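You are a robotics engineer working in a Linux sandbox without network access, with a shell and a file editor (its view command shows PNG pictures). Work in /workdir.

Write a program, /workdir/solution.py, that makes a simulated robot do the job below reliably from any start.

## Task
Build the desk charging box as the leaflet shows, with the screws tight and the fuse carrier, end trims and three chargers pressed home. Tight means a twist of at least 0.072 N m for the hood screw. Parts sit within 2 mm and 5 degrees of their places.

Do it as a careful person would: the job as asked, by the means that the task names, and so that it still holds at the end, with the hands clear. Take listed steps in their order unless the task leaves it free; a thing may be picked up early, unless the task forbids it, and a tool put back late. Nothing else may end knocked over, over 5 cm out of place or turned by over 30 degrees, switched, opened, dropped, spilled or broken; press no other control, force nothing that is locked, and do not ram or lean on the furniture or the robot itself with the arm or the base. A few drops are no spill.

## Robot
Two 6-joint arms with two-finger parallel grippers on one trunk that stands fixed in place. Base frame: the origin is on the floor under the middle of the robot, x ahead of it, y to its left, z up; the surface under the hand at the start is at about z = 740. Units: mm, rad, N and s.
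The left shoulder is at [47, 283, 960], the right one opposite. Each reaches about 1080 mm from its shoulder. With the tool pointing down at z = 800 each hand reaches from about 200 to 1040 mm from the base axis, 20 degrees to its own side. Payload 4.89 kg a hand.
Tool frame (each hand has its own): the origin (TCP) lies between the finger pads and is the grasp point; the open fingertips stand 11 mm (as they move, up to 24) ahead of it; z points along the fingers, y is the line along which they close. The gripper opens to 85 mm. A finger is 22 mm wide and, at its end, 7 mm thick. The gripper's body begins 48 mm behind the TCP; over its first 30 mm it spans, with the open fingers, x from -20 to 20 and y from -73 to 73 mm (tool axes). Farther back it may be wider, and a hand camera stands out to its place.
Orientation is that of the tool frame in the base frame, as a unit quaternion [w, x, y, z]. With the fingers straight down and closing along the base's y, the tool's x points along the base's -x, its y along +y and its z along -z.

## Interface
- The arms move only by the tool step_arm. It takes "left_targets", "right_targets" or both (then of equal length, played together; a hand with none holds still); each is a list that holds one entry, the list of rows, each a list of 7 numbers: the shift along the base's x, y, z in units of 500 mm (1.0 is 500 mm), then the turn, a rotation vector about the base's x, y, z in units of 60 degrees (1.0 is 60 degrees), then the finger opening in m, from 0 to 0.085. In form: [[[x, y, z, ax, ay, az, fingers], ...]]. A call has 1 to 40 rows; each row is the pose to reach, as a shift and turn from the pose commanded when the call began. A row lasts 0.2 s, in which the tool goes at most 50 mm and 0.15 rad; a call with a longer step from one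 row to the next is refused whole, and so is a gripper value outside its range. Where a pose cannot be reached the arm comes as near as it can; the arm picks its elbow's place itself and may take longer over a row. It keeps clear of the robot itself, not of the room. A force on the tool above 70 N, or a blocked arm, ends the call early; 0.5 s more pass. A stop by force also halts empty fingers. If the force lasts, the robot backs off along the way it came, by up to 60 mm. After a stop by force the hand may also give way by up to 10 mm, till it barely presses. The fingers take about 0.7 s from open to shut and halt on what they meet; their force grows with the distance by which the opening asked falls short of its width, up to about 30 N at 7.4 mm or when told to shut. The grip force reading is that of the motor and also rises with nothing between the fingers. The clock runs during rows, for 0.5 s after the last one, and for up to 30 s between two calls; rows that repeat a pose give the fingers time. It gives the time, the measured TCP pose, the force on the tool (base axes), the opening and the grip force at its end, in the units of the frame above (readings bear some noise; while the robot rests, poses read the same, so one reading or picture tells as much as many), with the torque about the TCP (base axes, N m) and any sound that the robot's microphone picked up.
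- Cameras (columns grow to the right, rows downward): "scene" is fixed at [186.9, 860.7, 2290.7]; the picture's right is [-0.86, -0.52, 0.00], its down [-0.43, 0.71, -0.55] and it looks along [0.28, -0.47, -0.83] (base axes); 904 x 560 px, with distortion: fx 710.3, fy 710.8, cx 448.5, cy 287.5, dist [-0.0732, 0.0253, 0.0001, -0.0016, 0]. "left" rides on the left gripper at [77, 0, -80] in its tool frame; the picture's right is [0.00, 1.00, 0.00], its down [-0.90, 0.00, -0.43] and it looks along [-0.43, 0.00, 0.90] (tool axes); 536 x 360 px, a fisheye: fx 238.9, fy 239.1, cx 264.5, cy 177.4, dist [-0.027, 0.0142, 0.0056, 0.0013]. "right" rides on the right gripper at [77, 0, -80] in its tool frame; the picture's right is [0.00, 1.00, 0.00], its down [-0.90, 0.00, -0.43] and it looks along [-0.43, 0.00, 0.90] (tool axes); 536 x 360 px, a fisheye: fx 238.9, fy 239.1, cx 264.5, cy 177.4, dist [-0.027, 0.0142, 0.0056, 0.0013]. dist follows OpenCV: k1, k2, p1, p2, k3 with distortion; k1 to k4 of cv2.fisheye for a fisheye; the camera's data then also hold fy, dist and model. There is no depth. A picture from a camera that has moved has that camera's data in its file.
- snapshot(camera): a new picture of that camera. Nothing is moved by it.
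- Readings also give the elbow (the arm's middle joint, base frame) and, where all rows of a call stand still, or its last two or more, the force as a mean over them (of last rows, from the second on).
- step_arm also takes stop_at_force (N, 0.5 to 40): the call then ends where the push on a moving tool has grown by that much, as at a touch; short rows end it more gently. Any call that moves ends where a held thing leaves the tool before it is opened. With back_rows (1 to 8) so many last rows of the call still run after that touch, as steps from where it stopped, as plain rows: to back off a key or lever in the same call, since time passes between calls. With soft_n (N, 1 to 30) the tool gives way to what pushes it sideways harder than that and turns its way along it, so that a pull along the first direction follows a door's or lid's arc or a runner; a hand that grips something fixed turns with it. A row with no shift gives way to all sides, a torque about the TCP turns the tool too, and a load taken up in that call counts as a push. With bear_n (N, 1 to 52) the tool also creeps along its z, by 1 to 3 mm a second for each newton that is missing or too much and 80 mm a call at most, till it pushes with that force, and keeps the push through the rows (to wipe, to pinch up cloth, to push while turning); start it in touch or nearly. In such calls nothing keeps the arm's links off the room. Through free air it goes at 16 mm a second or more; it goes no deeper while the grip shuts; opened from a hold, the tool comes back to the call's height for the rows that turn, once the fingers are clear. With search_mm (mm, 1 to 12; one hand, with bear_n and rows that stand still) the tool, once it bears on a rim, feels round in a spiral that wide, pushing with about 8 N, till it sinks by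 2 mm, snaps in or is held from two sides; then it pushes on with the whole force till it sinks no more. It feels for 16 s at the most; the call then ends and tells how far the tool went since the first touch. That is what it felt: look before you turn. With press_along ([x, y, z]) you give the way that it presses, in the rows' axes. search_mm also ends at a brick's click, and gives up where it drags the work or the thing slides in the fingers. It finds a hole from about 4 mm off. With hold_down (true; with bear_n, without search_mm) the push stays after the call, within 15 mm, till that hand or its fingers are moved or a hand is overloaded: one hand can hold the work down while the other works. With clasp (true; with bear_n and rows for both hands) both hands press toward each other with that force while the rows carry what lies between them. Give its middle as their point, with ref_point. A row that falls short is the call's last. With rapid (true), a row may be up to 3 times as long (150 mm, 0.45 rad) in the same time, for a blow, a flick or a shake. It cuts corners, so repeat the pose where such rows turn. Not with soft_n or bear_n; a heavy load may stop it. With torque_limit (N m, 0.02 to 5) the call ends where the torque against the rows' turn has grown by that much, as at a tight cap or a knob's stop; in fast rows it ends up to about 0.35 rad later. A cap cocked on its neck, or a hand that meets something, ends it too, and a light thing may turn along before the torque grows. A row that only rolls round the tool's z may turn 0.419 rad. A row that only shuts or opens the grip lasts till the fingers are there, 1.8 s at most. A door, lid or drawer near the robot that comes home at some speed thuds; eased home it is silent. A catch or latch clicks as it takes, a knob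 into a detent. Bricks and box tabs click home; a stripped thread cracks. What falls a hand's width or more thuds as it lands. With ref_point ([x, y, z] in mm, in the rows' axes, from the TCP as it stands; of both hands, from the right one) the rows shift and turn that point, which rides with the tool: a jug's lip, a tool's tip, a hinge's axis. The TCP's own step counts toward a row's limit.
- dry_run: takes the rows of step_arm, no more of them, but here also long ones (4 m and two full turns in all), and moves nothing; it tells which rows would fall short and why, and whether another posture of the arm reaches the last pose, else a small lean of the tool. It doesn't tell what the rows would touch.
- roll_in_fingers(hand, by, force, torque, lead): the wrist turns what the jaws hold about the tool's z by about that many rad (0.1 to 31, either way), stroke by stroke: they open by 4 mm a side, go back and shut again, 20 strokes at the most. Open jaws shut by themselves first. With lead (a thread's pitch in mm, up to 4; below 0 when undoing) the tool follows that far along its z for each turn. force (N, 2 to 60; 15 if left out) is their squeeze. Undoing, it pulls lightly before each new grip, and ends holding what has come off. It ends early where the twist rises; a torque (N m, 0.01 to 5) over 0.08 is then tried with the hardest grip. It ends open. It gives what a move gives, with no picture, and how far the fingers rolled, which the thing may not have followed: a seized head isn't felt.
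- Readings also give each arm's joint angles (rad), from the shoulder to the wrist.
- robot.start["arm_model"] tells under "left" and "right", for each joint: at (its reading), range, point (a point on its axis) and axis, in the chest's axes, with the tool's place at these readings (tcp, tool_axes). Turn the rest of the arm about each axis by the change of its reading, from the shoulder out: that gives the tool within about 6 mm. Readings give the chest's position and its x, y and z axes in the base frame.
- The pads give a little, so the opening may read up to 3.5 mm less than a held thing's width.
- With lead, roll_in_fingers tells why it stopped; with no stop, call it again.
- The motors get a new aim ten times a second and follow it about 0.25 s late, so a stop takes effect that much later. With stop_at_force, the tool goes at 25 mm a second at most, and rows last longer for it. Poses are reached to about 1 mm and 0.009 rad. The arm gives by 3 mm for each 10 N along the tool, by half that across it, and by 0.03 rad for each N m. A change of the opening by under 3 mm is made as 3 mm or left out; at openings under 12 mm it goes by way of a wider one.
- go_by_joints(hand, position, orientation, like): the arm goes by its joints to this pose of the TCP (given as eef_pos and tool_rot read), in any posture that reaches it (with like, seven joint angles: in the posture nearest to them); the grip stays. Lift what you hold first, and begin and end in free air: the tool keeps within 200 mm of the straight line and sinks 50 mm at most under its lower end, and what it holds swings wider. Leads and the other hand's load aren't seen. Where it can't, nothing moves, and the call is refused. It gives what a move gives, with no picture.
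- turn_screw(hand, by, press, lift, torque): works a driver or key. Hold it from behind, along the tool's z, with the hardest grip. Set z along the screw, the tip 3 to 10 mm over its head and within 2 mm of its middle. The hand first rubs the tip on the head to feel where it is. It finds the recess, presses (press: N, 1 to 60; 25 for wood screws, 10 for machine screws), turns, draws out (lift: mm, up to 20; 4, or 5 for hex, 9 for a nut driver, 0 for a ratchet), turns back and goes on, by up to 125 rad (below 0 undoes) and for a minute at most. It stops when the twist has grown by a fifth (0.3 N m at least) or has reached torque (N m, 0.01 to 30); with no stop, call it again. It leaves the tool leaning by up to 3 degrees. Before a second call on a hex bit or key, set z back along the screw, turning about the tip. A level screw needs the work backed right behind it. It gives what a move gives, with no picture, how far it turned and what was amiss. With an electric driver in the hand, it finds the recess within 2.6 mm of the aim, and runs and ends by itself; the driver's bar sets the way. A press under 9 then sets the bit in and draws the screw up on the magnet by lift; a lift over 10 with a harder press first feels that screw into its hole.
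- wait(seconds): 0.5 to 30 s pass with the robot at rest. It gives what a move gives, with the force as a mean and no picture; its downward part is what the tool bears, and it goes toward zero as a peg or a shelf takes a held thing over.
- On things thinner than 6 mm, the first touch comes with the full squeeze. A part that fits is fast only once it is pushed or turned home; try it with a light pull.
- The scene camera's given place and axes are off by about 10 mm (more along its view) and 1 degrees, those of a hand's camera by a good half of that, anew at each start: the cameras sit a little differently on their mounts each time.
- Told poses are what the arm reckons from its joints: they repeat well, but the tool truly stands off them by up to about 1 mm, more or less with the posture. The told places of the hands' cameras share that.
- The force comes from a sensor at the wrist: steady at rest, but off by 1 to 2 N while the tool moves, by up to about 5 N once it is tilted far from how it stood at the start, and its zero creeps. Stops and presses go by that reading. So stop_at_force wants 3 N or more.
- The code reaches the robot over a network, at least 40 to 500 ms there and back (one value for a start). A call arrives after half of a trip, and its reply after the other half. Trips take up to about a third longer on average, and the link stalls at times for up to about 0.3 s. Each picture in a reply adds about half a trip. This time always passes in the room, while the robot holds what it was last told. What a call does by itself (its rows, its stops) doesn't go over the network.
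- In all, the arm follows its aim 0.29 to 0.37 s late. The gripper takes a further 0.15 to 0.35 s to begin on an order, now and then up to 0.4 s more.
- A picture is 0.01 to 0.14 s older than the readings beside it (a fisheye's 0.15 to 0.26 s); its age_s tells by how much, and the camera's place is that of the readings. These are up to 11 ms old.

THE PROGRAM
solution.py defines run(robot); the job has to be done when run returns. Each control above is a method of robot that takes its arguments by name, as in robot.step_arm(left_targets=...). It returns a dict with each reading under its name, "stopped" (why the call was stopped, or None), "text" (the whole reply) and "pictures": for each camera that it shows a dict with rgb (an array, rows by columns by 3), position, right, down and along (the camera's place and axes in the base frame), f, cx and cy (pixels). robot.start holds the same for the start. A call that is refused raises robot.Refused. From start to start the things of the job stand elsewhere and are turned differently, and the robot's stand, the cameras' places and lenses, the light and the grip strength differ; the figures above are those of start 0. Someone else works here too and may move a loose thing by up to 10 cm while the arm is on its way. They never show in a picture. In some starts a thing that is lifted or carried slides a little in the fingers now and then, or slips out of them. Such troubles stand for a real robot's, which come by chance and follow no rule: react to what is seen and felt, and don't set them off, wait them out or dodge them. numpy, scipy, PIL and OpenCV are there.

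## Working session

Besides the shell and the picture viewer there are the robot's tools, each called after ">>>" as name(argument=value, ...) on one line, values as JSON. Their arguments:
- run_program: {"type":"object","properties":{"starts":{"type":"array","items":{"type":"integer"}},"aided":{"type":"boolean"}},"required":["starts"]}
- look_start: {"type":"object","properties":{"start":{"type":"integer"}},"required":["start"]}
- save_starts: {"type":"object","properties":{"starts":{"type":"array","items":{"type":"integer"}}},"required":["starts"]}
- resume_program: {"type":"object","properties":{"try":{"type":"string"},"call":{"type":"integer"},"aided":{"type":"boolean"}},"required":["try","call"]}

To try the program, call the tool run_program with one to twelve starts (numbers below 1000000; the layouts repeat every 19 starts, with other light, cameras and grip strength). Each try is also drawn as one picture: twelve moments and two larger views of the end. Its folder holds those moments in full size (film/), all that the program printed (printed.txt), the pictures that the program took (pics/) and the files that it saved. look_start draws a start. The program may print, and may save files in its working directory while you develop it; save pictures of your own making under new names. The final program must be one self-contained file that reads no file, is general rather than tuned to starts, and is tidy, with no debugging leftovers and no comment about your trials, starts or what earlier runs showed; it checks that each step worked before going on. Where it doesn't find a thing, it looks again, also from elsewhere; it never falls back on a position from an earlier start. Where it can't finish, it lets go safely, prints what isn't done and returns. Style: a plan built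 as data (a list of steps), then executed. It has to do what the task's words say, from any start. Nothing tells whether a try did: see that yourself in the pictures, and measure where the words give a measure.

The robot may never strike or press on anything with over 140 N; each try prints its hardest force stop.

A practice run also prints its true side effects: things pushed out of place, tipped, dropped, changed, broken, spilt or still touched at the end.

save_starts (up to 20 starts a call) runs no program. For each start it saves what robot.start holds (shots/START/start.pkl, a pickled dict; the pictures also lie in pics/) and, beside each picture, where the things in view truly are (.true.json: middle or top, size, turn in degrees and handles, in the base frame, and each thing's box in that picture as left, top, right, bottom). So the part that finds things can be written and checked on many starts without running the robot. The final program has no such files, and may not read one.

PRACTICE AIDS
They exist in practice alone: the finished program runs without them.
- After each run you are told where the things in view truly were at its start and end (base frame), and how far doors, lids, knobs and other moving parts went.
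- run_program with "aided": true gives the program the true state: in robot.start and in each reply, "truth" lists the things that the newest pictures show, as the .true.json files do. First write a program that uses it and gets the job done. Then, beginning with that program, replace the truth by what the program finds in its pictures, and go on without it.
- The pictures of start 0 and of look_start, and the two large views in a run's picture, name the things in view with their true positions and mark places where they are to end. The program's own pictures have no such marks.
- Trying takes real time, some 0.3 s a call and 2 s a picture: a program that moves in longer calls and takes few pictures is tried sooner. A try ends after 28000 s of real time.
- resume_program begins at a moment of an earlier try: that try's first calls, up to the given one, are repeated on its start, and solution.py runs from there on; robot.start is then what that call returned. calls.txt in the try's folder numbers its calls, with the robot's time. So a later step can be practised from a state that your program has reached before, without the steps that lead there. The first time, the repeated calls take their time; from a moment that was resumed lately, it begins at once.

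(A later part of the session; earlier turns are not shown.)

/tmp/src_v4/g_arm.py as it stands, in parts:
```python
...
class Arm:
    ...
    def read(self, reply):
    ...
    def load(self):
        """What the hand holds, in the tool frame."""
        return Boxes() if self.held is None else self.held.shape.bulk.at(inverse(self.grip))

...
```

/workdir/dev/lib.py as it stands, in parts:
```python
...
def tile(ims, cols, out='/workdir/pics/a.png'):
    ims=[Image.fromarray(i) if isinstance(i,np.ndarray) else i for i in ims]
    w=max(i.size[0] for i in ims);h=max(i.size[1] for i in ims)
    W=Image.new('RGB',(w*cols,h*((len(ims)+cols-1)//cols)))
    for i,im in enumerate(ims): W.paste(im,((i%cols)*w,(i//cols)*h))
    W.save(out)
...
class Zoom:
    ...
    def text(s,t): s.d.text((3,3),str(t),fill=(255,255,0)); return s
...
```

>>> run_program(starts=[145,153,154,155,156,157,158,159,160,161,162,163])

```text
start 145: the program ran to its end; ended at 2112 s after 1001 calls; force stops 0; side effects: none; picture: runs/048_start145/film.png
truly, at the start (base frame, mm): charging box foot middle [556.0, -12.0, 762.0], turned 76.0 degrees; green busbar middle [697.0, -15.0, 767.0], turned -90.0 degrees; brown busbar middle [733.0, -15.0, 771.0], turned -90.0 degrees; blue busbar middle [769.0, -15.0, 771.0], turned -90.0 degrees; fuse block middle [575.0, 418.0, 765.0], turned 2.0 degrees; switch module middle [678.0, 399.0, 774.0], turned 83.0 degrees; socket module middle [796.0, 404.0, 772.0], turned -59.0 degrees; socket module middle [721.0, 276.0, 772.0], turned -15.0 degrees; socket module middle [782.0, 249.0, 772.0], turned -95.0 degrees; usb module middle [643.0, 244.0, 772.0], turned 17.0 degrees; window hood middle [833.0, -15.0, 775.0],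 turned -90.0 degrees; fuse carrier middle [557.0, 245.0, 758.0], turned -116.0 degrees; hood screw middle [619.0, -276.0, 756.0], turned 72.0 degrees; hood screw middle [590.0, -348.0, 760.0], turned -90.0 degrees; end trim middle [658.0, -276.0, 758.0], turned 157.0 degrees; end trim middle [647.0, -395.0, 758.0], turned 0.0 degrees
truly, at the end (base frame, mm): charging box foot middle [556.0, -12.0, 762.0], turned 76.0 degrees; switch module middle [539.0, -80.0, 770.0], turned -104.0 degrees; socket module middle [578.0, 72.0, 768.0], turned 76.0 degrees; usb module middle [590.0, 122.0, 768.0], turned 76.0 degrees; window hood middle [558.0, -3.0, 771.0], turned 76.0 degrees; fuse carrier middle [528.0, -127.0, 776.0], turned 76.0 degrees; end trim middle [599.0, 161.0, 793.0], turned -104.0 degrees; end trim middle [518.0, -167.0, 793.0], turned 76.0 degrees; cube charger middle [578.0, 72.0, 793.0], turned 76.0 degrees; cube charger middle [565.0, 22.0, 793.0], turned 76.0 degrees; cube charger middle [552.0, -29.0, 793.0], turned 76.0 degrees
start screw: the screw left the fingers
start screw: the screw left the fingers
fit charger: the charger has slid far in the fingers
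fit charger: the charger left the fingers
The charging box is built.

start 153: the program ran to its end; ended at 2563 s after 1089 calls; force stops 0; side effects: none; picture: runs/048_start153/film.png
truly, at the start (base frame, mm): charging box foot middle [600.0, -14.0, 762.0], turned -92.0 degrees; green busbar middle [697.0, -15.0, 767.0], turned -90.0 degrees; brown busbar middle [733.0, -15.0, 771.0], turned -90.0 degrees; blue busbar middle [769.0, -15.0, 771.0], turned -90.0 degrees; fuse block middle [729.0, 235.0, 765.0], turned -178.0 degrees; switch module middle [707.0, 418.0, 774.0], turned 36.0 degrees; socket module middle [800.0, 438.0, 766.0], turned 144.0 degrees; socket module middle [811.0, 350.0, 772.0], turned 52.0 degrees; socket module middle [563.0, 316.0, 766.0], turned -86.0 degrees; usb module middle [644.0, 294.0, 772.0], turned -95.0 degrees; window hood middle [833.0, -15.0, 775.0], turned -90.0 degrees; fuse carrier middle [562.0, 217.0, 754.0], turned -102.0 degrees; hood screw middle [680.0, -293.0, 755.0], turned 54.0 degrees; hood screw middle [590.0, -314.0, 760.0], turned -90.0 degrees; hood screw middle [676.0, -339.0, 755.0], turned -144.0 degrees; hood screw middle [583.0, -486.0, 743.0], turned -38.0 degrees
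truly, at the end (base frame, mm): charging box foot middle [601.0, -13.0, 762.0], turned -92.0 degrees; switch module middle [604.0, 57.0, 770.0], turned -92.0 degrees; socket module middle [601.0, -47.0, 768.0], turned -92.0 degrees; socket module middle [603.0, 5.0, 768.0], turned -92.0 degrees; socket module middle [599.0, -99.0, 768.0], turned -92.0 degrees; usb module middle [596.0, -151.0, 768.0], turned 88.0 degrees; window hood middle [601.0, -22.0, 771.0], turned -92.0 degrees; fuse carrier middle [606.0, 105.0, 776.0], turned 88.0 degrees; end trim middle [595.0, -191.0, 793.0], turned 88.0 degrees; end trim middle [608.0, 147.0, 793.0], turned -92.0 degrees; cube charger middle [599.0, -99.0, 793.0], turned -92.0 degrees; cube charger middle [601.0, -47.0, 793.0], turned -92.0 degrees; cube charger middle [603.0, 5.0, 793.0], turned -92.0 degrees
fit fuse carrier: the fuse carrier has slid far in the fingers
fit switch: the switch does not show in the fingers
start screw: the screw left the fingers
start screw: the fingers did not close on the screw
start screw: the screw left the fingers
The charging box is built.

start 154: the program ran to its end; ended at 2016 s after 942 calls; force stops 0; side effects: none; picture: runs/048_start154/film.png
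truly, at the start (base frame, mm): charging box foot middle [562.0, 67.0, 762.0], turned 109.0 degrees; green busbar middle [747.0, 35.0, 767.0], turned -90.0 degrees; brown busbar middle [783.0, 35.0, 771.0], turned -90.0 degrees; blue busbar middle [819.0, 35.0, 771.0], turned -90.0 degrees; fuse block middle [823.0, 474.0, 765.0], turned -43.0 degrees; switch module middle [664.0, 402.0, 774.0], turned -67.0 degrees; socket module middle [676.0, 503.0, 766.0], turned 136.0 degrees; socket module middle [810.0, 366.0, 772.0], turned 85.0 degrees; socket module middle [831.0, 255.0, 766.0], turned -98.0 degrees; usb module middle [745.0, 330.0, 772.0], turned -90.0 degrees; window hood middle [883.0, 35.0, 775.0], turned -90.0 degrees; fuse carrier middle [689.0, 302.0, 758.0], turned 82.0 degrees; hood screw middle [640.0, -230.0, 760.0], turned -90.0 degrees; hood screw middle [640.0, -264.0, 760.0], turned -90.0 degrees; hood screw middle [733.0, -301.0, 756.0], turned 60.0 degrees; hood screw middle [629.0, -385.0, 756.0], turned 113.0 degrees
truly, at the end (base frame, mm): charging box foot middle [563.0, 66.0, 762.0], turned 109.0 degrees; switch module middle [586.0, 0.0, 770.0], turned -71.0 degrees; socket module middle [535.0, 148.0, 768.0], turned 109.0 degrees; usb module middle [518.0, 196.0, 768.0], turned 109.0 degrees; window hood middle [560.0, 74.0, 771.0], turned 109.0 degrees; fuse carrier middle [602.0, -46.0, 776.0], turned -71.0 degrees; end trim middle [615.0, -86.0, 793.0], turned -71.0 degrees; end trim middle [506.0, 234.0, 793.0], turned 109.0 degrees; cube charger middle [552.0, 99.0, 793.0], turned 109.0 degrees; cube charger middle [535.0, 148.0, 793.0], turned 109.0 degrees; cube charger middle [569.0, 49.0, 793.0], turned 109.0 degrees
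The charging box is built.

start 155: the program ran to its end; ended at 2010 s after 922 calls; force stops 0; side effects: none; picture: runs/048_start155/film.png
truly, at the start (base frame, mm): charging box foot middle [537.0, -34.0, 762.0], turned 105.0 degrees; green busbar middle [747.0, -65.0, 767.0], turned -90.0 degrees; brown busbar middle [783.0, -65.0, 771.0], turned -90.0 degrees; blue busbar middle [819.0, -65.0, 771.0], turned -90.0 degrees; fuse block middle [676.0, 294.0, 765.0], turned 43.0 degrees; switch module middle [650.0, 414.0, 763.0], turned -85.0 degrees; socket module middle [882.0, 388.0, 766.0], turned 131.0 degrees; socket module middle [856.0, 295.0, 772.0], turned 163.0 degrees; socket module middle [845.0, 215.0, 772.0], turned -90.0 degrees; usb module middle [710.0, 201.0, 772.0], turned 57.0 degrees; window hood middle [883.0, -65.0, 775.0], turned -90.0 degrees; fuse carrier middle [604.0, 204.0, 753.0], turned -180.0 degrees; hood screw middle [640.0, -330.0, 760.0], turned -90.0 degrees; hood screw middle [731.0, -324.0, 756.0], turned -44.0 degrees; hood screw middle [640.0, -398.0, 760.0], turned -90.0 degrees; hood screw middle [734.0, -534.0, 743.0], turned -87.0 degrees
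truly, at the end (base frame, mm): charging box foot middle [538.0, -33.0, 762.0], turned 106.0 degrees; switch module middle [557.0, -101.0, 770.0], turned 106.0 degrees; socket module middle [516.0, 49.0, 768.0], turned 105.0 degrees; socket module middle [544.0, -51.0, 768.0], turned 106.0 degrees; socket module middle [530.0, 0.0, 768.0], turned 106.0 degrees; usb module middle [502.0, 99.0, 768.0], turned 105.0 degrees; window hood middle [536.0, -24.0, 771.0], turned 106.0 degrees; fuse carrier middle [570.0, -147.0, 776.0], turned 105.0 degrees; end trim middle [582.0, -187.0, 793.0], turned 105.0 degrees; end trim middle [490.0, 138.0, 793.0], turned 106.0 degrees; cube charger middle [516.0, 49.0, 793.0], turned 105.0 degrees; cube charger middle [530.0, 0.0, 793.0], turned 106.0 degrees; cube charger middle [544.0, -51.0, 793.0], turned 106.0 degrees
The charging box is built.

start 156: the program ran to its end; ended at 1947 s after 851 calls; force stops 0; side effects: none; picture: runs/048_start156/film.png
truly, at the start (base frame, mm): charging box foot middle [597.0, -97.0, 762.0], turned -116.0 degrees; green busbar middle [787.0, -72.0, 767.0], turned -92.0 degrees; brown busbar middle [823.0, -73.0, 771.0], turned -92.0 degrees; blue busbar middle [859.0, -75.0, 771.0], turned -92.0 degrees; fuse block middle [665.0, 319.0, 765.0], turned -31.0 degrees; switch module middle [799.0, 303.0, 774.0], turned -54.0 degrees; socket module middle [920.0, 349.0, 772.0], turned 28.0 degrees; socket module middle [893.0, 281.0, 772.0], turned -90.0 degrees; socket module middle [892.0, 171.0, 766.0], turned -179.0 degrees; usb module middle [763.0, 213.0, 772.0], turned 140.0 degrees; window hood middle [923.0, -77.0, 775.0], turned -92.0 degrees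; fuse carrier middle [655.0, 139.0, 746.0], turned 10.0 degrees; hood screw middle [653.0, -388.0, 743.0], turned 105.0 degrees; hood screw middle [690.0, -398.0, 760.0], turned -90.0 degrees; hood screw middle [689.0, -464.0, 755.0], turned -101.0 degrees; end trim middle [747.0, -350.0, 758.0], turned 0.0 degrees
truly, at the end (base frame, mm): charging box foot middle [598.0, -96.0, 762.0], turned -116.0 degrees; switch module middle [629.0, -34.0, 770.0], turned -115.0 degrees; socket module middle [584.0, -127.0, 768.0], turned -116.0 degrees; socket module middle [561.0, -174.0, 768.0], turned -116.0 degrees; usb module middle [538.0, -221.0, 768.0], turned 64.0 degrees; window hood middle [594.0, -105.0, 771.0], turned -116.0 degrees; fuse carrier middle [650.0, 10.0, 776.0], turned 64.0 degrees; hood screw middle [533.0, -263.0, 783.0], turned 29.0 degrees; hood screw middle [507.0, -250.0, 783.0], turned 94.0 degrees; end trim middle [521.0, -257.0, 793.0], turned 64.0 degrees; end trim middle [668.0, 47.0, 793.0], turned 64.0 degrees; cube charger middle [561.0, -174.0, 793.0], turned -116.0 degrees; cube charger middle [584.0, -127.0, 793.0], turned -116.0 degrees; cube charger middle [606.0, -80.0, 793.0], turned -116.0 degrees
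The charging box is built.

start 157: the program ran to its end; ended at 2000 s after 946 calls; force stops 0; side effects: none; picture: runs/048_start157/film.png
truly, at the start (base frame, mm): charging box foot middle [526.0, 99.0, 762.0], turned 73.0 degrees; green busbar middle [697.0, 85.0, 767.0], turned -90.0 degrees; brown busbar middle [733.0, 85.0, 771.0], turned -90.0 degrees; blue busbar middle [769.0, 85.0, 771.0], turned -90.0 degrees; fuse block middle [584.0, 521.0, 765.0], turned -133.0 degrees; switch module middle [842.0, 322.0, 768.0], turned -119.0 degrees; socket module middle [795.0, 495.0, 772.0], turned -90.0 degrees; socket module middle [795.0, 430.0, 772.0], turned -90.0 degrees; socket module middle [620.0, 445.0, 772.0], turned -90.0 degrees; usb module middle [695.0, 380.0, 772.0], turned -90.0 degrees; window hood middle [833.0, 85.0, 775.0], turned -90.0 degrees; fuse carrier middle [673.0, 336.0, 758.0], turned -91.0 degrees; hood screw middle [590.0, -180.0, 760.0], turned -90.0 degrees; hood screw middle [590.0, -214.0, 760.0], turned -90.0 degrees; hood screw middle [590.0, -248.0, 760.0], turned -90.0 degrees; hood screw middle [558.0, -381.0, 743.0], turned -89.0 degrees
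truly, at the end (base frame, mm): charging box foot middle [526.0, 99.0, 762.0], turned 73.0 degrees; switch module middle [506.0, 31.0, 770.0], turned 73.0 degrees; socket module middle [522.0, 82.0, 768.0], turned 73.0 degrees; socket module middle [553.0, 181.0, 768.0], turned 73.0 degrees; socket module middle [537.0, 131.0, 768.0], turned 73.0 degrees; usb module middle [568.0, 230.0, 768.0], turned -107.0 degrees; window hood middle [529.0, 107.0, 771.0], turned 73.0 degrees; fuse carrier middle [492.0, -15.0, 776.0], turned 73.0 degrees; end trim middle [479.0, -55.0, 793.0], turned 72.0 degrees; end trim middle [579.0, 268.0, 793.0], turned 73.0 degrees; cube charger middle [522.0, 82.0, 793.0], turned 73.0 degrees; cube charger middle [553.0, 181.0, 793.0], turned 73.0 degrees; cube charger middle [537.0, 131.0, 793.0], turned 73.0 degrees
start screw: the screw left the fingers
fit charger: the charger left the fingers
The charging box is built.

start 158: the program ran to its end; ended at 2102 s after 963 calls; force stops 0; side effects: none; picture: runs/048_start158/film.png
truly, at the start (base frame, mm): charging box foot middle [557.0, -35.0, 762.0], turned -85.0 degrees; green busbar middle [697.0, -15.0, 767.0], turned -90.0 degrees; brown busbar middle [733.0, -15.0, 771.0], turned -90.0 degrees; blue busbar middle [769.0, -15.0, 771.0], turned -90.0 degrees; fuse block middle [584.0, 356.0, 765.0], turned -36.0 degrees; switch module middle [706.0, 433.0, 768.0], turned -154.0 degrees; socket module middle [811.0, 419.0, 772.0], turned 44.0 degrees; socket module middle [795.0, 330.0, 772.0], turned -90.0 degrees; socket module middle [795.0, 265.0, 772.0], turned -90.0 degrees; usb module middle [702.0, 293.0, 772.0], turned 99.0 degrees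; window hood middle [833.0, -15.0, 775.0], turned -90.0 degrees; fuse carrier middle [695.0, 206.0, 746.0], turned 103.0 degrees; hood screw middle [557.0, -274.0, 743.0], turned -94.0 degrees; hood screw middle [679.0, -295.0, 755.0], turned -146.0 degrees; hood screw middle [590.0, -348.0, 760.0], turned -90.0 degrees; hood screw middle [594.0, -459.0, 755.0], turned 114.0 degrees
truly, at the end (base frame, mm): charging box foot middle [557.0, -35.0, 762.0], turned -85.0 degrees; switch module middle [551.0, 35.0, 770.0], turned 96.0 degrees; socket module middle [556.0, -16.0, 768.0], turned -85.0 degrees; socket module middle [561.0, -68.0, 768.0], turned -85.0 degrees; usb module middle [570.0, -172.0, 768.0], turned 95.0 degrees; window hood middle [558.0, -44.0, 771.0], turned -85.0 degrees; fuse carrier middle [547.0, 84.0, 776.0], turned 95.0 degrees; end trim middle [573.0, -212.0, 793.0], turned 95.0 degrees; end trim middle [542.0, 125.0, 793.0], turned 95.0 degrees; cube charger middle [565.0, -120.0, 793.0], turned -85.0 degrees; cube charger middle [561.0, -68.0, 793.0], turned -85.0 degrees; cube charger middle [556.0, -16.0, 793.0], turned -85.0 degrees
start screw: the screw left the fingers
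The charging box is built.

start 159: the program ran to its end; ended at 1837 s after 875 calls; force stops 0; side effects: none; picture: runs/048_start159/film.png
truly, at the start (base frame, mm): charging box foot middle [551.0, -59.0, 762.0], turned 84.0 degrees; green busbar middle [747.0, -65.0, 767.0], turned -90.0 degrees; brown busbar middle [783.0, -65.0, 771.0], turned -90.0 degrees; blue busbar middle [819.0, -65.0, 771.0], turned -90.0 degrees; fuse block middle [670.0, 268.0, 765.0], turned 32.0 degrees; switch module middle [727.0, 359.0, 774.0], turned 163.0 degrees; socket module middle [864.0, 369.0, 772.0], turned -78.0 degrees; socket module middle [848.0, 285.0, 772.0], turned -87.0 degrees; socket module middle [852.0, 220.0, 772.0], turned -87.0 degrees; usb module middle [664.0, 121.0, 761.0], turned 118.0 degrees; window hood middle [883.0, -65.0, 775.0], turned -90.0 degrees; fuse carrier middle [697.0, 210.0, 758.0], turned 41.0 degrees; hood screw middle [640.0, -330.0, 760.0], turned -90.0 degrees; hood screw middle [640.0, -364.0, 760.0], turned -90.0 degrees; hood screw middle [640.0, -398.0, 760.0], turned -90.0 degrees; hood screw middle [737.0, -512.0, 756.0], turned 16.0 degrees
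truly, at the end (base frame, mm): charging box foot middle [551.0, -59.0, 762.0], turned 84.0 degrees; switch module middle [543.0, -129.0, 770.0], turned 84.0 degrees; socket module middle [560.0, 27.0, 768.0], turned 84.0 degrees; socket module middle [550.0, -77.0, 768.0], turned 84.0 degrees; socket module middle [555.0, -25.0, 768.0], turned 84.0 degrees; usb module middle [566.0, 77.0, 768.0], turned 84.0 degrees; window hood middle [552.0, -50.0, 771.0], turned 84.0 degrees; fuse carrier middle [539.0, -177.0, 776.0], turned 84.0 degrees; end trim middle [534.0, -218.0, 793.0], turned 84.0 degrees; end trim middle [570.0, 118.0, 793.0], turned 84.0 degrees; cube charger middle [560.0, 27.0, 793.0], turned 84.0 degrees; cube charger middle [555.0, -25.0, 793.0], turned 84.0 degrees; cube charger middle [550.0, -77.0, 793.0], turned 84.0 degrees
The charging box is built.

start 160: the program ran to its end; ended at 2319 s after 917 calls; force stops 0; side effects: none; picture: runs/048_start160/film.png
truly, at the start (base frame, mm): charging box foot middle [520.0, 78.0, 762.0], turned -62.0 degrees; green busbar middle [697.0, 85.0, 767.0], turned -90.0 degrees; brown busbar middle [733.0, 85.0, 771.0], turned -90.0 degrees; blue busbar middle [769.0, 85.0, 771.0], turned -90.0 degrees; fuse block middle [626.0, 488.0, 765.0], turned -15.0 degrees; switch module middle [728.0, 494.0, 774.0], turned 130.0 degrees; socket module middle [795.0, 495.0, 772.0], turned -90.0 degrees; socket module middle [845.0, 431.0, 766.0], turned -70.0 degrees; socket module middle [760.0, 299.0, 767.0], turned -90.0 degrees; usb module middle [576.0, 396.0, 772.0], turned -26.0 degrees; window hood middle [833.0, 85.0, 775.0], turned -90.0 degrees; fuse carrier middle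 [611.0, 307.0, 746.0], turned -120.0 degrees; hood screw middle [557.0, -201.0, 748.0], turned -126.0 degrees; hood screw middle [590.0, -248.0, 760.0], turned -90.0 degrees; hood screw middle [595.0, -341.0, 756.0], turned 160.0 degrees; end trim middle [647.0, -200.0, 758.0], turned 0.0 degrees
truly, at the end (base frame, mm): charging box foot middle [520.0, 76.0, 762.0], turned -63.0 degrees; switch module middle [488.0, 138.0, 770.0], turned 117.0 degrees; socket module middle [512.0, 92.0, 768.0], turned -63.0 degrees; socket module middle [536.0, 46.0, 768.0], turned -63.0 degrees; socket module middle [560.0, 0.0, 768.0], turned -63.0 degrees; usb module middle [583.0, -47.0, 768.0], turned -63.0 degrees; window hood middle [524.0, 67.0, 771.0], turned -63.0 degrees; fuse carrier middle [466.0, 181.0, 776.0], turned 117.0 degrees; end trim middle [446.0, 217.0, 793.0], turned 117.0 degrees; end trim middle [601.0, -83.0, 793.0], turned -63.0 degrees; cube charger middle [512.0, 92.0, 793.0], turned -63.0 degrees; cube charger middle [536.0, 46.0, 793.0], turned -63.0 degrees; cube charger middle [560.0, 0.0, 793.0], turned -63.0 degrees
The charging box is built.

start 161: the program ran to its end; ended at 2555 s after 1081 calls; force stops 0; side effects: none; picture: runs/048_start161/film.png
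truly, at the start (base frame, mm): charging box foot middle [623.0, -61.0, 762.0], turned -90.0 degrees; green busbar middle [747.0, -65.0, 767.0], turned -90.0 degrees; brown busbar middle [783.0, -65.0, 771.0], turned -90.0 degrees; blue busbar middle [819.0, -65.0, 771.0], turned -90.0 degrees; fuse block middle [813.0, 292.0, 765.0], turned -18.0 degrees; switch module middle [711.0, 315.0, 774.0], turned 3.0 degrees; socket module middle [775.0, 389.0, 766.0], turned 150.0 degrees; socket module middle [766.0, 210.0, 772.0], turned -57.0 degrees; socket module middle [845.0, 180.0, 772.0], turned -73.0 degrees; usb module middle [606.0, 198.0, 766.0], turned 46.0 degrees; window hood middle [873.0, -83.0, 775.0], turned 90.0 degrees; fuse carrier middle [669.0, 160.0, 746.0], turned 60.0 degrees; hood screw middle [640.0, -330.0, 760.0], turned -90.0 degrees; hood screw middle [604.0, -323.0, 743.0], turned 178.0 degrees; hood screw middle [640.0, -398.0, 760.0], turned -90.0 degrees; hood screw middle [597.0, -520.0, 743.0], turned -160.0 degrees
truly, at the end (base frame, mm): charging box foot middle [621.0, -61.0, 762.0], turned -90.0 degrees; fuse block middle [622.0, 58.0, 761.0], turned -90.0 degrees; switch module middle [622.0, 9.0, 770.0], turned 90.0 degrees; socket module middle [622.0, -146.0, 768.0], turned -90.0 degrees; socket module middle [622.0, -42.0, 768.0], turned -90.0 degrees; socket module middle [622.0, -94.0, 768.0], turned -90.0 degrees; usb module middle [622.0, -198.0, 768.0], turned 90.0 degrees; window hood middle [622.0, -70.0, 771.0], turned -90.0 degrees; fuse carrier middle [622.0, 58.0, 776.0], turned -90.0 degrees; end trim middle [622.0, -239.0, 793.0], turned 90.0 degrees; end trim middle [622.0, 99.0, 793.0], turned 90.0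 degrees; cube charger middle [622.0, -146.0, 793.0], turned -90.0 degrees; cube charger middle [622.0, -94.0, 793.0], turned -90.0 degrees; cube charger middle [622.0, -42.0, 793.0], turned -90.0 degrees
stow driver: the driver does not go into its stand
stow driver: the driver does not go into its stand
stow driver: the driver does not go into its stand
stow driver: the driver does not go into its stand
stow driver: the driver does not go into its stand
The charging box is built.

start 162: the program ran to its end; ended at 2711 s after 1034 calls; force stops 0; side effects: none; picture: runs/048_start162/film.png
truly, at the start (base frame, mm): charging box foot middle [668.0, 98.0, 762.0], turned 125.0 degrees; green busbar middle [847.0, 85.0, 767.0], turned -90.0 degrees; brown busbar middle [883.0, 85.0, 771.0], turned -90.0 degrees; blue busbar middle [919.0, 85.0, 771.0], turned -90.0 degrees; fuse block middle [877.0, 358.0, 765.0], turned 79.0 degrees; switch module middle [835.0, 504.0, 774.0], turned -13.0 degrees; socket module middle [949.0, 529.0, 772.0], turned 121.0 degrees; socket module middle [937.0, 448.0, 772.0], turned -85.0 degrees; socket module middle [949.0, 355.0, 772.0], turned 122.0 degrees; usb module middle [744.0, 393.0, 772.0], turned 44.0 degrees; window hood middle [983.0, 85.0, 775.0], turned -90.0 degrees; fuse carrier middle [730.0, 340.0, 758.0], turned -79.0 degrees; hood screw middle [767.0, -233.0, 756.0], turned -169.0 degrees; hood screw middle [740.0, -248.0, 760.0], turned -90.0 degrees; end trim middle [797.0, -200.0, 758.0], turned 0.0 degrees; end trim middle [811.0, -315.0, 758.0], turned -49.0 degrees
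truly, at the end (base frame, mm): charging box foot middle [668.0, 97.0, 762.0], turned 125.0 degrees; switch module middle [708.0, 39.0, 770.0], turned -55.0 degrees; socket module middle [650.0, 124.0, 768.0], turned 125.0 degrees; socket module middle [620.0, 167.0, 768.0], turned 125.0 degrees; socket module middle [679.0, 82.0, 768.0], turned 125.0 degrees; usb module middle [590.0, 210.0, 768.0], turned -55.0 degrees; window hood middle [664.0, 104.0, 771.0], turned 125.0 degrees; fuse carrier middle [737.0, -1.0, 776.0], turned 125.0 degrees; end trim middle [761.0, -35.0, 793.0], turned -55.0 degrees; end trim middle [568.0, 242.0, 793.0], turned -55.0 degrees; cube charger middle [679.0, 82.0, 793.0], turned 125.0 degrees; cube charger middle [620.0, 167.0, 793.0], turned 125.0 degrees; cube charger middle [650.0, 124.0, 793.0], turned 125.0 degrees
The charging box is built.

start 163: the program ran to its end; ended at 2562 s after 1017 calls; force stops 0; side effects: none; picture: runs/048_start163/film.png
truly, at the start (base frame, mm): charging box foot middle [541.0, -56.0, 762.0], turned 118.0 degrees; green busbar middle [697.0, -65.0, 767.0], turned -90.0 degrees; brown busbar middle [733.0, -65.0, 771.0], turned -90.0 degrees; blue busbar middle [769.0, -65.0, 771.0], turned -90.0 degrees; fuse block middle [670.0, 296.0, 765.0], turned -23.0 degrees; switch module middle [706.0, 407.0, 768.0], turned -101.0 degrees; socket module middle [819.0, 395.0, 766.0], turned -41.0 degrees; socket module middle [878.0, 292.0, 762.0], turned 178.0 degrees; socket module middle [567.0, 318.0, 772.0], turned -43.0 degrees; usb module middle [677.0, 224.0, 772.0], turned 35.0 degrees; window hood middle [824.0, 42.0, 775.0], turned -88.0 degrees; fuse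 carrier middle [615.0, 205.0, 758.0], turned -74.0 degrees; hood screw middle [573.0, -343.0, 760.0], turned -80.0 degrees; hood screw middle [579.0, -377.0, 760.0], turned -80.0 degrees; hood screw middle [585.0, -410.0, 760.0], turned -80.0 degrees; hood screw middle [589.0, -496.0, 755.0], turned -99.0 degrees
truly, at the end (base frame, mm): charging box foot middle [541.0, -58.0, 762.0], turned 119.0 degrees; switch module middle [575.0, -119.0, 770.0], turned 119.0 degrees; socket module middle [525.0, -28.0, 768.0], turned 119.0 degrees; socket module middle [500.0, 17.0, 768.0], turned 119.0 degrees; socket module middle [550.0, -74.0, 768.0], turned 119.0 degrees; usb module middle [474.0, 62.0, 768.0], turned -61.0 degrees; window hood middle [537.0, -51.0, 771.0], turned 119.0 degrees; fuse carrier middle [599.0, -162.0, 776.0], turned -60.0 degrees; end trim middle [619.0, -198.0, 793.0], turned 119.0 degrees; end trim middle [454.0, 97.0, 793.0], turned 119.0 degrees; cube charger middle [525.0, -28.0, 793.0], turned 119.0 degrees; cube charger middle [550.0, -74.0, 793.0], turned 119.0 degrees; cube charger middle [500.0, 17.0, 793.0], turned 119.0 degrees
truly, parts that move: way bar (green end pushed in: it drives in; red: o slides from -5 (shut) to 5 (open) mm: 5 at the start, 5 to 5 on the way, 5 at the end; electric cross screwdriver shaft turns from 0 (shut) to 360 (open) degrees: -9268.3 at the start, -9268.3 to -9268.3 on the way, -9268.3 at the end
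fit fuse block: the other hand does not get at the fuse block
press fuse carrier: the fuse carrier does not go home
fit trim: the trim does not show where it was
The charging box is built.
```

View /workdir/runs/048_start161/film.png

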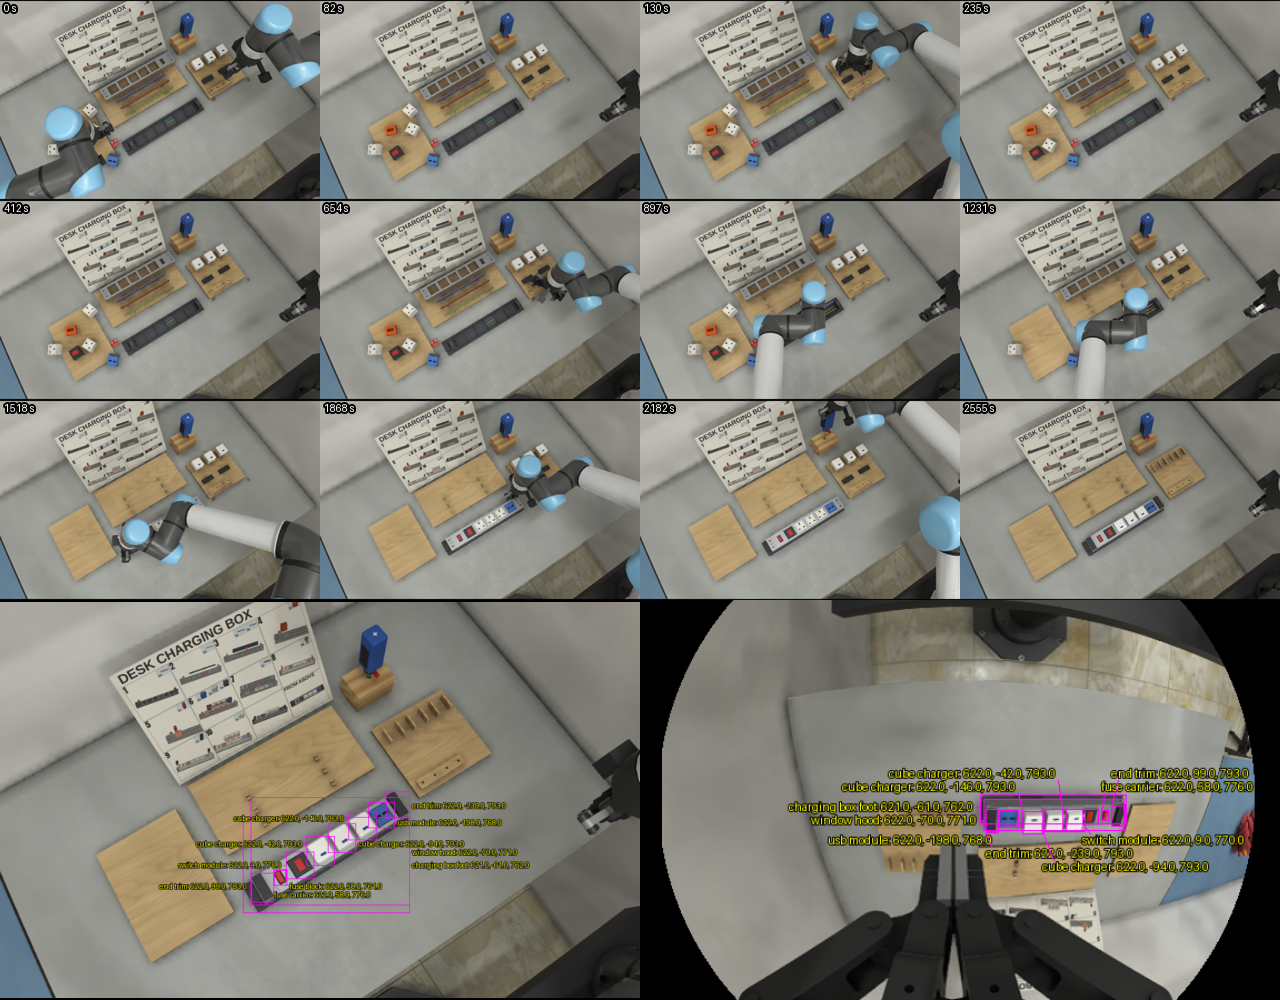

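```bash
cd /workdir; python3 - <<'E'
import json,glob,os
import numpy as np
fs=sorted(glob.glob('runs/048_start161/pics/*.json'))
for f in fs[-110:-45]:
    d=json.load(open(f))
    print(os.path.basename(f), np.round(d['position'],1), np.round(d['along'],2))
E
```

```text
428_left.json [362.4  10.2 975.5] [ 0.97 -0.04 -0.26]
430_left.json [371.7  71.4 956.1] [ 0.91 -0.38 -0.14]
436_left.json [419.1  52.7 927.7] [ 0.91 -0.38 -0.16]
440_left.json [622.5 133.3 915.4] [ 0.   -0.43 -0.9 ]
445_left.json [624.  146.9 890.9] [-0.   -0.52 -0.85]
447_left.json [623.4 138.1 895. ] [-0.   -0.46 -0.89]
456_left.json [629.  134.4 893.6] [ 0.01 -0.65 -0.76]
458_left.json [545.5  63.5 892.1] [ 0.65 -0.   -0.76]
460_left.json [546.1  56.7 921.4] [ 0.43  0.   -0.9 ]
469_left.json [707.8 392.1 948.4] [ 0.02 -0.43 -0.9 ]
475_left.json [706.5 391.  918.8] [ 0.03 -0.43 -0.9 ]
477_left.json [547.3   8.4 932.3] [ 0.43 -0.   -0.9 ]
482_left.json [545.7   9.6 902.5] [ 0.43 -0.01 -0.9 ]
489_left.json [577.  -11.3 922.4] [ 0.38  0.21 -0.9 ]
492_left.json [672.9  81.4 904.3] [-0.32 -0.56 -0.76]
494_left.json [674.9 319.8 930.6] [ 0.2  -0.38 -0.9 ]
500_left.json [676.  319.2 901.6] [ 0.2  -0.37 -0.9 ]
502_left.json [623.1  33.1 916.6] [ 0.   -0.43 -0.9 ]
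505_left.json [623.3  32.1 884.6] [ 0.01 -0.43 -0.9 ]
511_left.json [653.4  -2.9 919.9] [-0.21 -0.38 -0.9 ]
514_left.json [544.8 -82.2 901. ] [ 0.56  0.33 -0.76]
516_left.json [822.9 254.1 931. ] [ 0.13 -0.41 -0.9 ]
521_left.json [822.8 253.9 900.7] [ 0.12 -0.41 -0.9 ]
523_left.json [622.4 -19.3 929.4] [ 0.01 -0.43 -0.9 ]
528_left.json [622.6 -19.4 897. ] [ 0.01 -0.43 -0.9 ]
540_right.json [ 588.  -119.3  921.7] [ 0.38  0.21 -0.9 ]
543_right.json [662.3 -26.7 905.9] [-0.33 -0.56 -0.76]
546_left.json [730.4 465.6 918.2] [ 0.25 -0.44 -0.87]
551_left.json [720.8 449.8 889.8] [ 0.25 -0.43 -0.86]
554_left.json [ 623.3 -225.4  915.1] [ 0.    0.43 -0.9 ]
559_left.json [ 623.3 -224.9  882.9] [-0.    0.43 -0.9 ]
571_right.json [ 588.3 -170.   922. ] [ 0.38  0.21 -0.9 ]
574_right.json [660.9 -77.3 906.6] [-0.32 -0.56 -0.76]
577_right.json [520.2 173.3 917.5] [ 0.49  0.12 -0.86]
583_right.json [534.5 158.6 891.1] [ 0.49  0.13 -0.86]
585_right.json [ 621.8 -278.   917.5] [ 0.    0.43 -0.9 ]
589_right.json [ 622. -278.  885.] [ 0.01  0.43 -0.9 ]
597_right.json [ 646.  -235.5  922. ] [-0.21  0.37 -0.9 ]
600_right.json [ 553.3 -161.8  904.9] [ 0.56 -0.33 -0.76]
602_right.json [ 736.  -179.7  910.6] [ 0.82  0.01 -0.57]
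604_right.json [777.6   3.9 941.6] [ 0.65 -0.   -0.76]
606_right.json [873.2  -7.8 924.1] [ 0.   -0.43 -0.9 ]
611_right.json [874.3  -8.1 894.2] [-0.   -0.43 -0.9 ]
614_right.json [ 623.  -149.1  921.9] [ 0.    0.43 -0.9 ]
619_right.json [ 622.9 -148.1  902.6] [ 0.01  0.43 -0.9 ]
630_right.json [ 487.1 -164.9  906.3] [ 0.82 -0.   -0.57]
633_right.json [760.7  21.2 906.3] [-0.82  0.   -0.57]
636_right.json [ 598.8 -272.2  903.7] [ 0.25 -0.35 -0.9 ]
641_right.json [ 597.4 -271.4  903.6] [ 0.25 -0.35 -0.9 ]
644_right.json [684.3  95.5 916.1] [-0.43  0.   -0.9 ]
648_right.json [683.5  96.2 915.7] [-0.43  0.   -0.9 ]
656_right.json [642.   98.7 911.6] [-0.43  0.   -0.9 ]
659_right.json [580.   41.1 899.1] [ 0.33  0.56 -0.76]
662_right.json [ 520.  -473.3  882. ] [ 0.36 -0.23 -0.9 ]
669_right.json [ 520.  -474.   875.5] [ 0.37 -0.23 -0.9 ]
671_right.json [407.5 -30.9 935.9] [ 0.93  0.19 -0.32]
677_left.json [ 615.6  -49.3 1034.5] [-0.55  0.25 -0.79]
683_left.json [ 607.7  -50.4 1025.3] [-0.55  0.25 -0.8 ]
686_left.json [566.3  96.9 916.5] [ 0.44  0.   -0.9 ]
690_left.json [565.8  99.3 915.5] [ 0.43  0.   -0.9 ]
698_left.json [598.4 104.6 908.5] [ 0.44  0.   -0.9 ]
700_left.json [680.5 157.2 894.8] [-0.32 -0.56 -0.76]
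703_right.json [ 647.1 -322.9  902.6] [-0.04 -0.43 -0.9 ]
718_right.json [ 436.  -295.1  872.3] [ 0.43 -0.   -0.9 ]
721_right.json [ 523.4 -322.7  860.8] [-0.56  0.32 -0.76]
```

```bash
cd /workdir; python3 - <<'E'
import json,glob,os
import numpy as np
fs=sorted(glob.glob('runs/048_start161/pics/*.json'),key=lambda f:int(os.path.basename(f).split('_')[0]))
for f in fs:
    n=int(os.path.basename(f).split('_')[0])
    if 880<n<1040:
        d=json.load(open(f))
        print(os.path.basename(f), np.round(d['position'],1), np.round(d['along'],2))
E
```

```text
885_right.json [ 534.6 -241.  1076.1] [ 0.72 -0.   -0.7 ]
887_right.json [ 532.2 -241.3 1051.5] [ 0.72  0.   -0.69]
898_right.json [ 812.3 -362.4 1071.1] [ 0.72  0.02 -0.69]
912_right.json [ 817.8 -362.8 1088.1] [ 0.67  0.02 -0.74]
925_right.json [ 817.7 -364.1 1087.8] [ 0.68  0.03 -0.74]
936_right.json [ 818.8 -364.1 1089. ] [ 0.67  0.03 -0.74]
949_right.json [ 816.9 -363.3 1085.8] [ 0.68  0.04 -0.73]
962_right.json [ 815.7 -363.2 1085.1] [ 0.69  0.03 -0.73]
974_right.json [ 813.7 -418.6 1068.1] [ 0.56  0.32 -0.76]
976_right.json [ 912.5 -240.4 1066. ] [ 0.   -0.65 -0.76]
978_right.json [ 697.5 -369.6  924.4] [ 0.   -0.43 -0.9 ]
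983_right.json [ 697.3 -369.6  895.6] [-0.   -0.43 -0.9 ]
985_right.json [545.2  96.  924. ] [ 0.43  0.   -0.9 ]
988_right.json [544.2  98.2 905.5] [ 0.43 -0.01 -0.9 ]
998_left.json [583.4 126.9 936.7] [ 0.37 -0.21 -0.9 ]
1000_left.json [696.3 133.9 919.8] [-0.56 -0.32 -0.76]
1002_left.json [621.1 176.2 924.7] [ 0.   -0.43 -0.9 ]
1011_right.json [ 697.4 -275.2  924.7] [-0.   -0.43 -0.9 ]
1016_right.json [ 697.2 -273.8  894. ] [ 0.   -0.43 -0.9 ]
1018_right.json [ 545.4 -240.4  925.2] [ 0.43 -0.   -0.9 ]
1022_right.json [ 542.9 -239.9  905.1] [ 0.43 -0.01 -0.9 ]
1032_right.json [ 581.9 -243.3  940.2] [ 0.42 -0.   -0.91]
1035_right.json [ 686.8 -277.4  923.9] [-0.56  0.32 -0.76]
1037_right.json [ 621.  -317.4  925.8] [ 0.    0.43 -0.9 ]
```

```bash
cd /workdir; cat > /tmp/st.py <<'E'
exec(open('/workdir/dev/lib.py').read())
ims=[]
for n in (898,912,925,936,949,962):
    im=Image.open(f'/workdir/runs/048_start161/pics/{n}_right.png').convert('RGB')
    ImageDraw.Draw(im).text((5,5),str(n),fill=(255,255,0)); ims.append(im)
tile(ims,3)
E
python3 /tmp/st.py; grep -n -A22 "def look_past" src/m_fitter.py; grep -n -B1 -A12 '"driver":\|"stand":' src/c_parts.py; grep -n -A10 "def driver_grasps" src/h_grasps.py; awk '$2>2040 && $2<2200' runs/048_start161/calls.txt | head -120 | awk '{printf "%s:%s:%s ", $1,$2,substr($4,1,4)}'
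```

```text
40:    def look_past(self, arm):
41-        """A picture from the hand that holds a thing, and what that thing hides in it."""
42-        view = self.picture(arm)
43-        self.check_hold(arm, view)
44-        return [view], arm.held.shape.boxes.at(view.tool @ inverse(arm.grip)).grown(0.5)
45-
46-    def second_opinion(self, arm):
47-        """Has the other hand look at how the held part sits in the fingers, and at the box under it."""
48-        thing, other = arm.held, self.other(arm)
49-        thing.place = arm.tool @ inverse(arm.grip)
50-        ends = [carry(thing.place, thing.shape.middle + side * 0.8 * thing.shape.high[0] * X) for side in SIDES]
51-        end, views = min(ends, key=lambda point: np.linalg.norm(point - other.base)), []
52-        with contextlib.suppress(NoWay):
53-            for _ in range(2):
54-                views.append(self.look(end, 190, [view.eye for view in views], other, alone=False))
55-        if views:
56-            before = self.one("foot").place
57-            self.measure_box(views, thing.shape.boxes.at(thing.place))
58-            bias = before @ inverse(self.one("foot").place)
59-            moves = displacements(arm.tool, steps(12, 1.5), [0], steps(9, 1.5), Y, steps(6, 2))
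60-            score, place = hunt(thing.shape, inverse(bias) @ thing.place, views, self.screens(), moves, IN_FINGERS,
61-                                arm.tool)
62-            self.place_box(before)
80-                   rings=[(0, 0, 14, 4.3)], spacing=1),
81:    "driver": Shape([(-20.9, 20.9, -20.9, 20.9, 117.2, 225.7, "blue", 6.2),
82-                     (-14, 14, -14, 14, 100, 117.2, "black", 13.9),
83-                     (-31, -14, -4, 4, 104, 112, "red"), (14, 21, -4, 4, 104, 112, "green"),
84-                     (-3, 3, -3, 3, 14, 92, "steel", 2.95)],
85-                    [*[(-13, 13, 20.9 * side, 20.6 * side, 131, 195.2, "black") for side in SIDES],
86-                     patch(-5.1, 5.1, -1.2, 1.2, 225.7, "white"), patch(-1.2, 1.2, -5.1, 5.1, 225.7, "white")],
87-                    spacing=2,
88-                    bulk=[(-21, 21, -21, 21, 117, 226), (-31, 21, -14, 14, 92, 117), (-3, 3, -3, 3, 5, 92)]),
89:    "stand": Shape([(-35, 35, -52.5, 52.5, 0, 70, "wood")], rings=[(0, 0, 70, 4)], twins=[HALF_TURN], spacing=2),
90-    "module board": board_shape(134.5, 99.5, twins=[HALF_TURN]),
91-    "bar board": board_shape(99, 194.5, [(x + 3.5 * side, x + 7.5 * side, y - 5, y + 5, 12, 28, "wood")
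92-                                         for x in (-82, -46, -10) for y in (-90, 90) for side in SIDES]),
93-    "tray": board_shape(99.2, 104.5, [(-86, -62, -33, 92, 12, 20, "wood"),
94-                                      *[(46, 81, y + 17 * side, y + 21 * side, 12, 34, "wood")
95-                                        for y in (-68, 0, 68) for side in SIDES]]),
96-    "leaflet": Shape([(0, 5, -210, 210, 4, 303, "white")], spacing=4, bulk=[(-2, 60, -213, 213, 0, 308)]),
97-}
98-COUNTS = {"socket": 3, "trim": 2, "charger": 3, "screw": 4}
99-LEAFLET_LEAN = 30.0
100-BARS = tuple(colour + " bar" for colour in LANES)
101-BOARDS = ("bar board", "module board", "tray")
141:def driver_grasps():
142-    """From behind, slanted so that the arm reaches farther and its camera sees the bit's tip."""
143-    handle, pads = shift(z=200.7), finger_reach(42) - 18.75
144-    return [Grasp(handle @ turn(Z, yaw) @ turn(Y, -slant) @ shift(z=pads + slant / 5) @ DOWN,
145-                  42.0, slant / 20) for slant in (20, 27, 33) for yaw in range(0, 360, 90)]
146-
147-
148-def back(tool, distance):
149-    return tool @ shift(z=-distance)
150-
151-
836:2040.2:step 837:2041.7:step 838:2045.2:step 839:2045.5:snap 840:2047.6:step 841:2049.2:step 842:2050.9:step 843:2052.9:step 844:2057.6:step 845:2058.9:step 846:2063.6:step 847:2064.9:step 848:2066.4:step 849:2067.7:wait 850:2068.9:step 851:2070.2:step 852:2070.5:snap 853:2072.5:step 854:2074.2:step 855:2075.9:step 856:2077.8:step 857:2082.4:step 858:2083.8:step 859:2088.5:step 860:2089.8:step 861:2091.3:step 862:2092.5:wait 863:2093.8:step 864:2095.1:step 865:2095.3:snap 866:2097.4:step 867:2099.4:step 868:2104.1:step 869:2105.3:step 870:2110.0:step 871:2111.3:step 872:2112.8:step 873:2114.0:wait 874:2115.3:step 875:2116.6:step 876:2116.8:snap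 877:2118.9:step 878:2120.5:step 879:2122.2:step 880:2124.1:step 881:2128.7:step 882:2130.1:step 883:2134.7:step 884:2136.1:step 885:2137.6:step 886:2138.8:wait 887:2140.1:step 888:2141.3:step 889:2141.6:snap 890:2143.6:step 891:2145.3:step 892:2147.0:step 893:2148.8:step 894:2153.5:step 895:2154.7:step 896:2159.3:step 897:2160.6:step 898:2162.1:step 899:2163.3:wait 900:2164.6:step 901:2165.9:step 902:2166.1:snap 903:2168.2:step 904:2169.8:step 905:2171.7:step 906:2176.4:step 907:2177.6:step 908:2182.3:step 909:2186.6:step 910:2188.5:step 911:2190.2:step 912:2192.1:step 913:2192.3:snap 914:2197.0:step 915:2197.3:snap 
```

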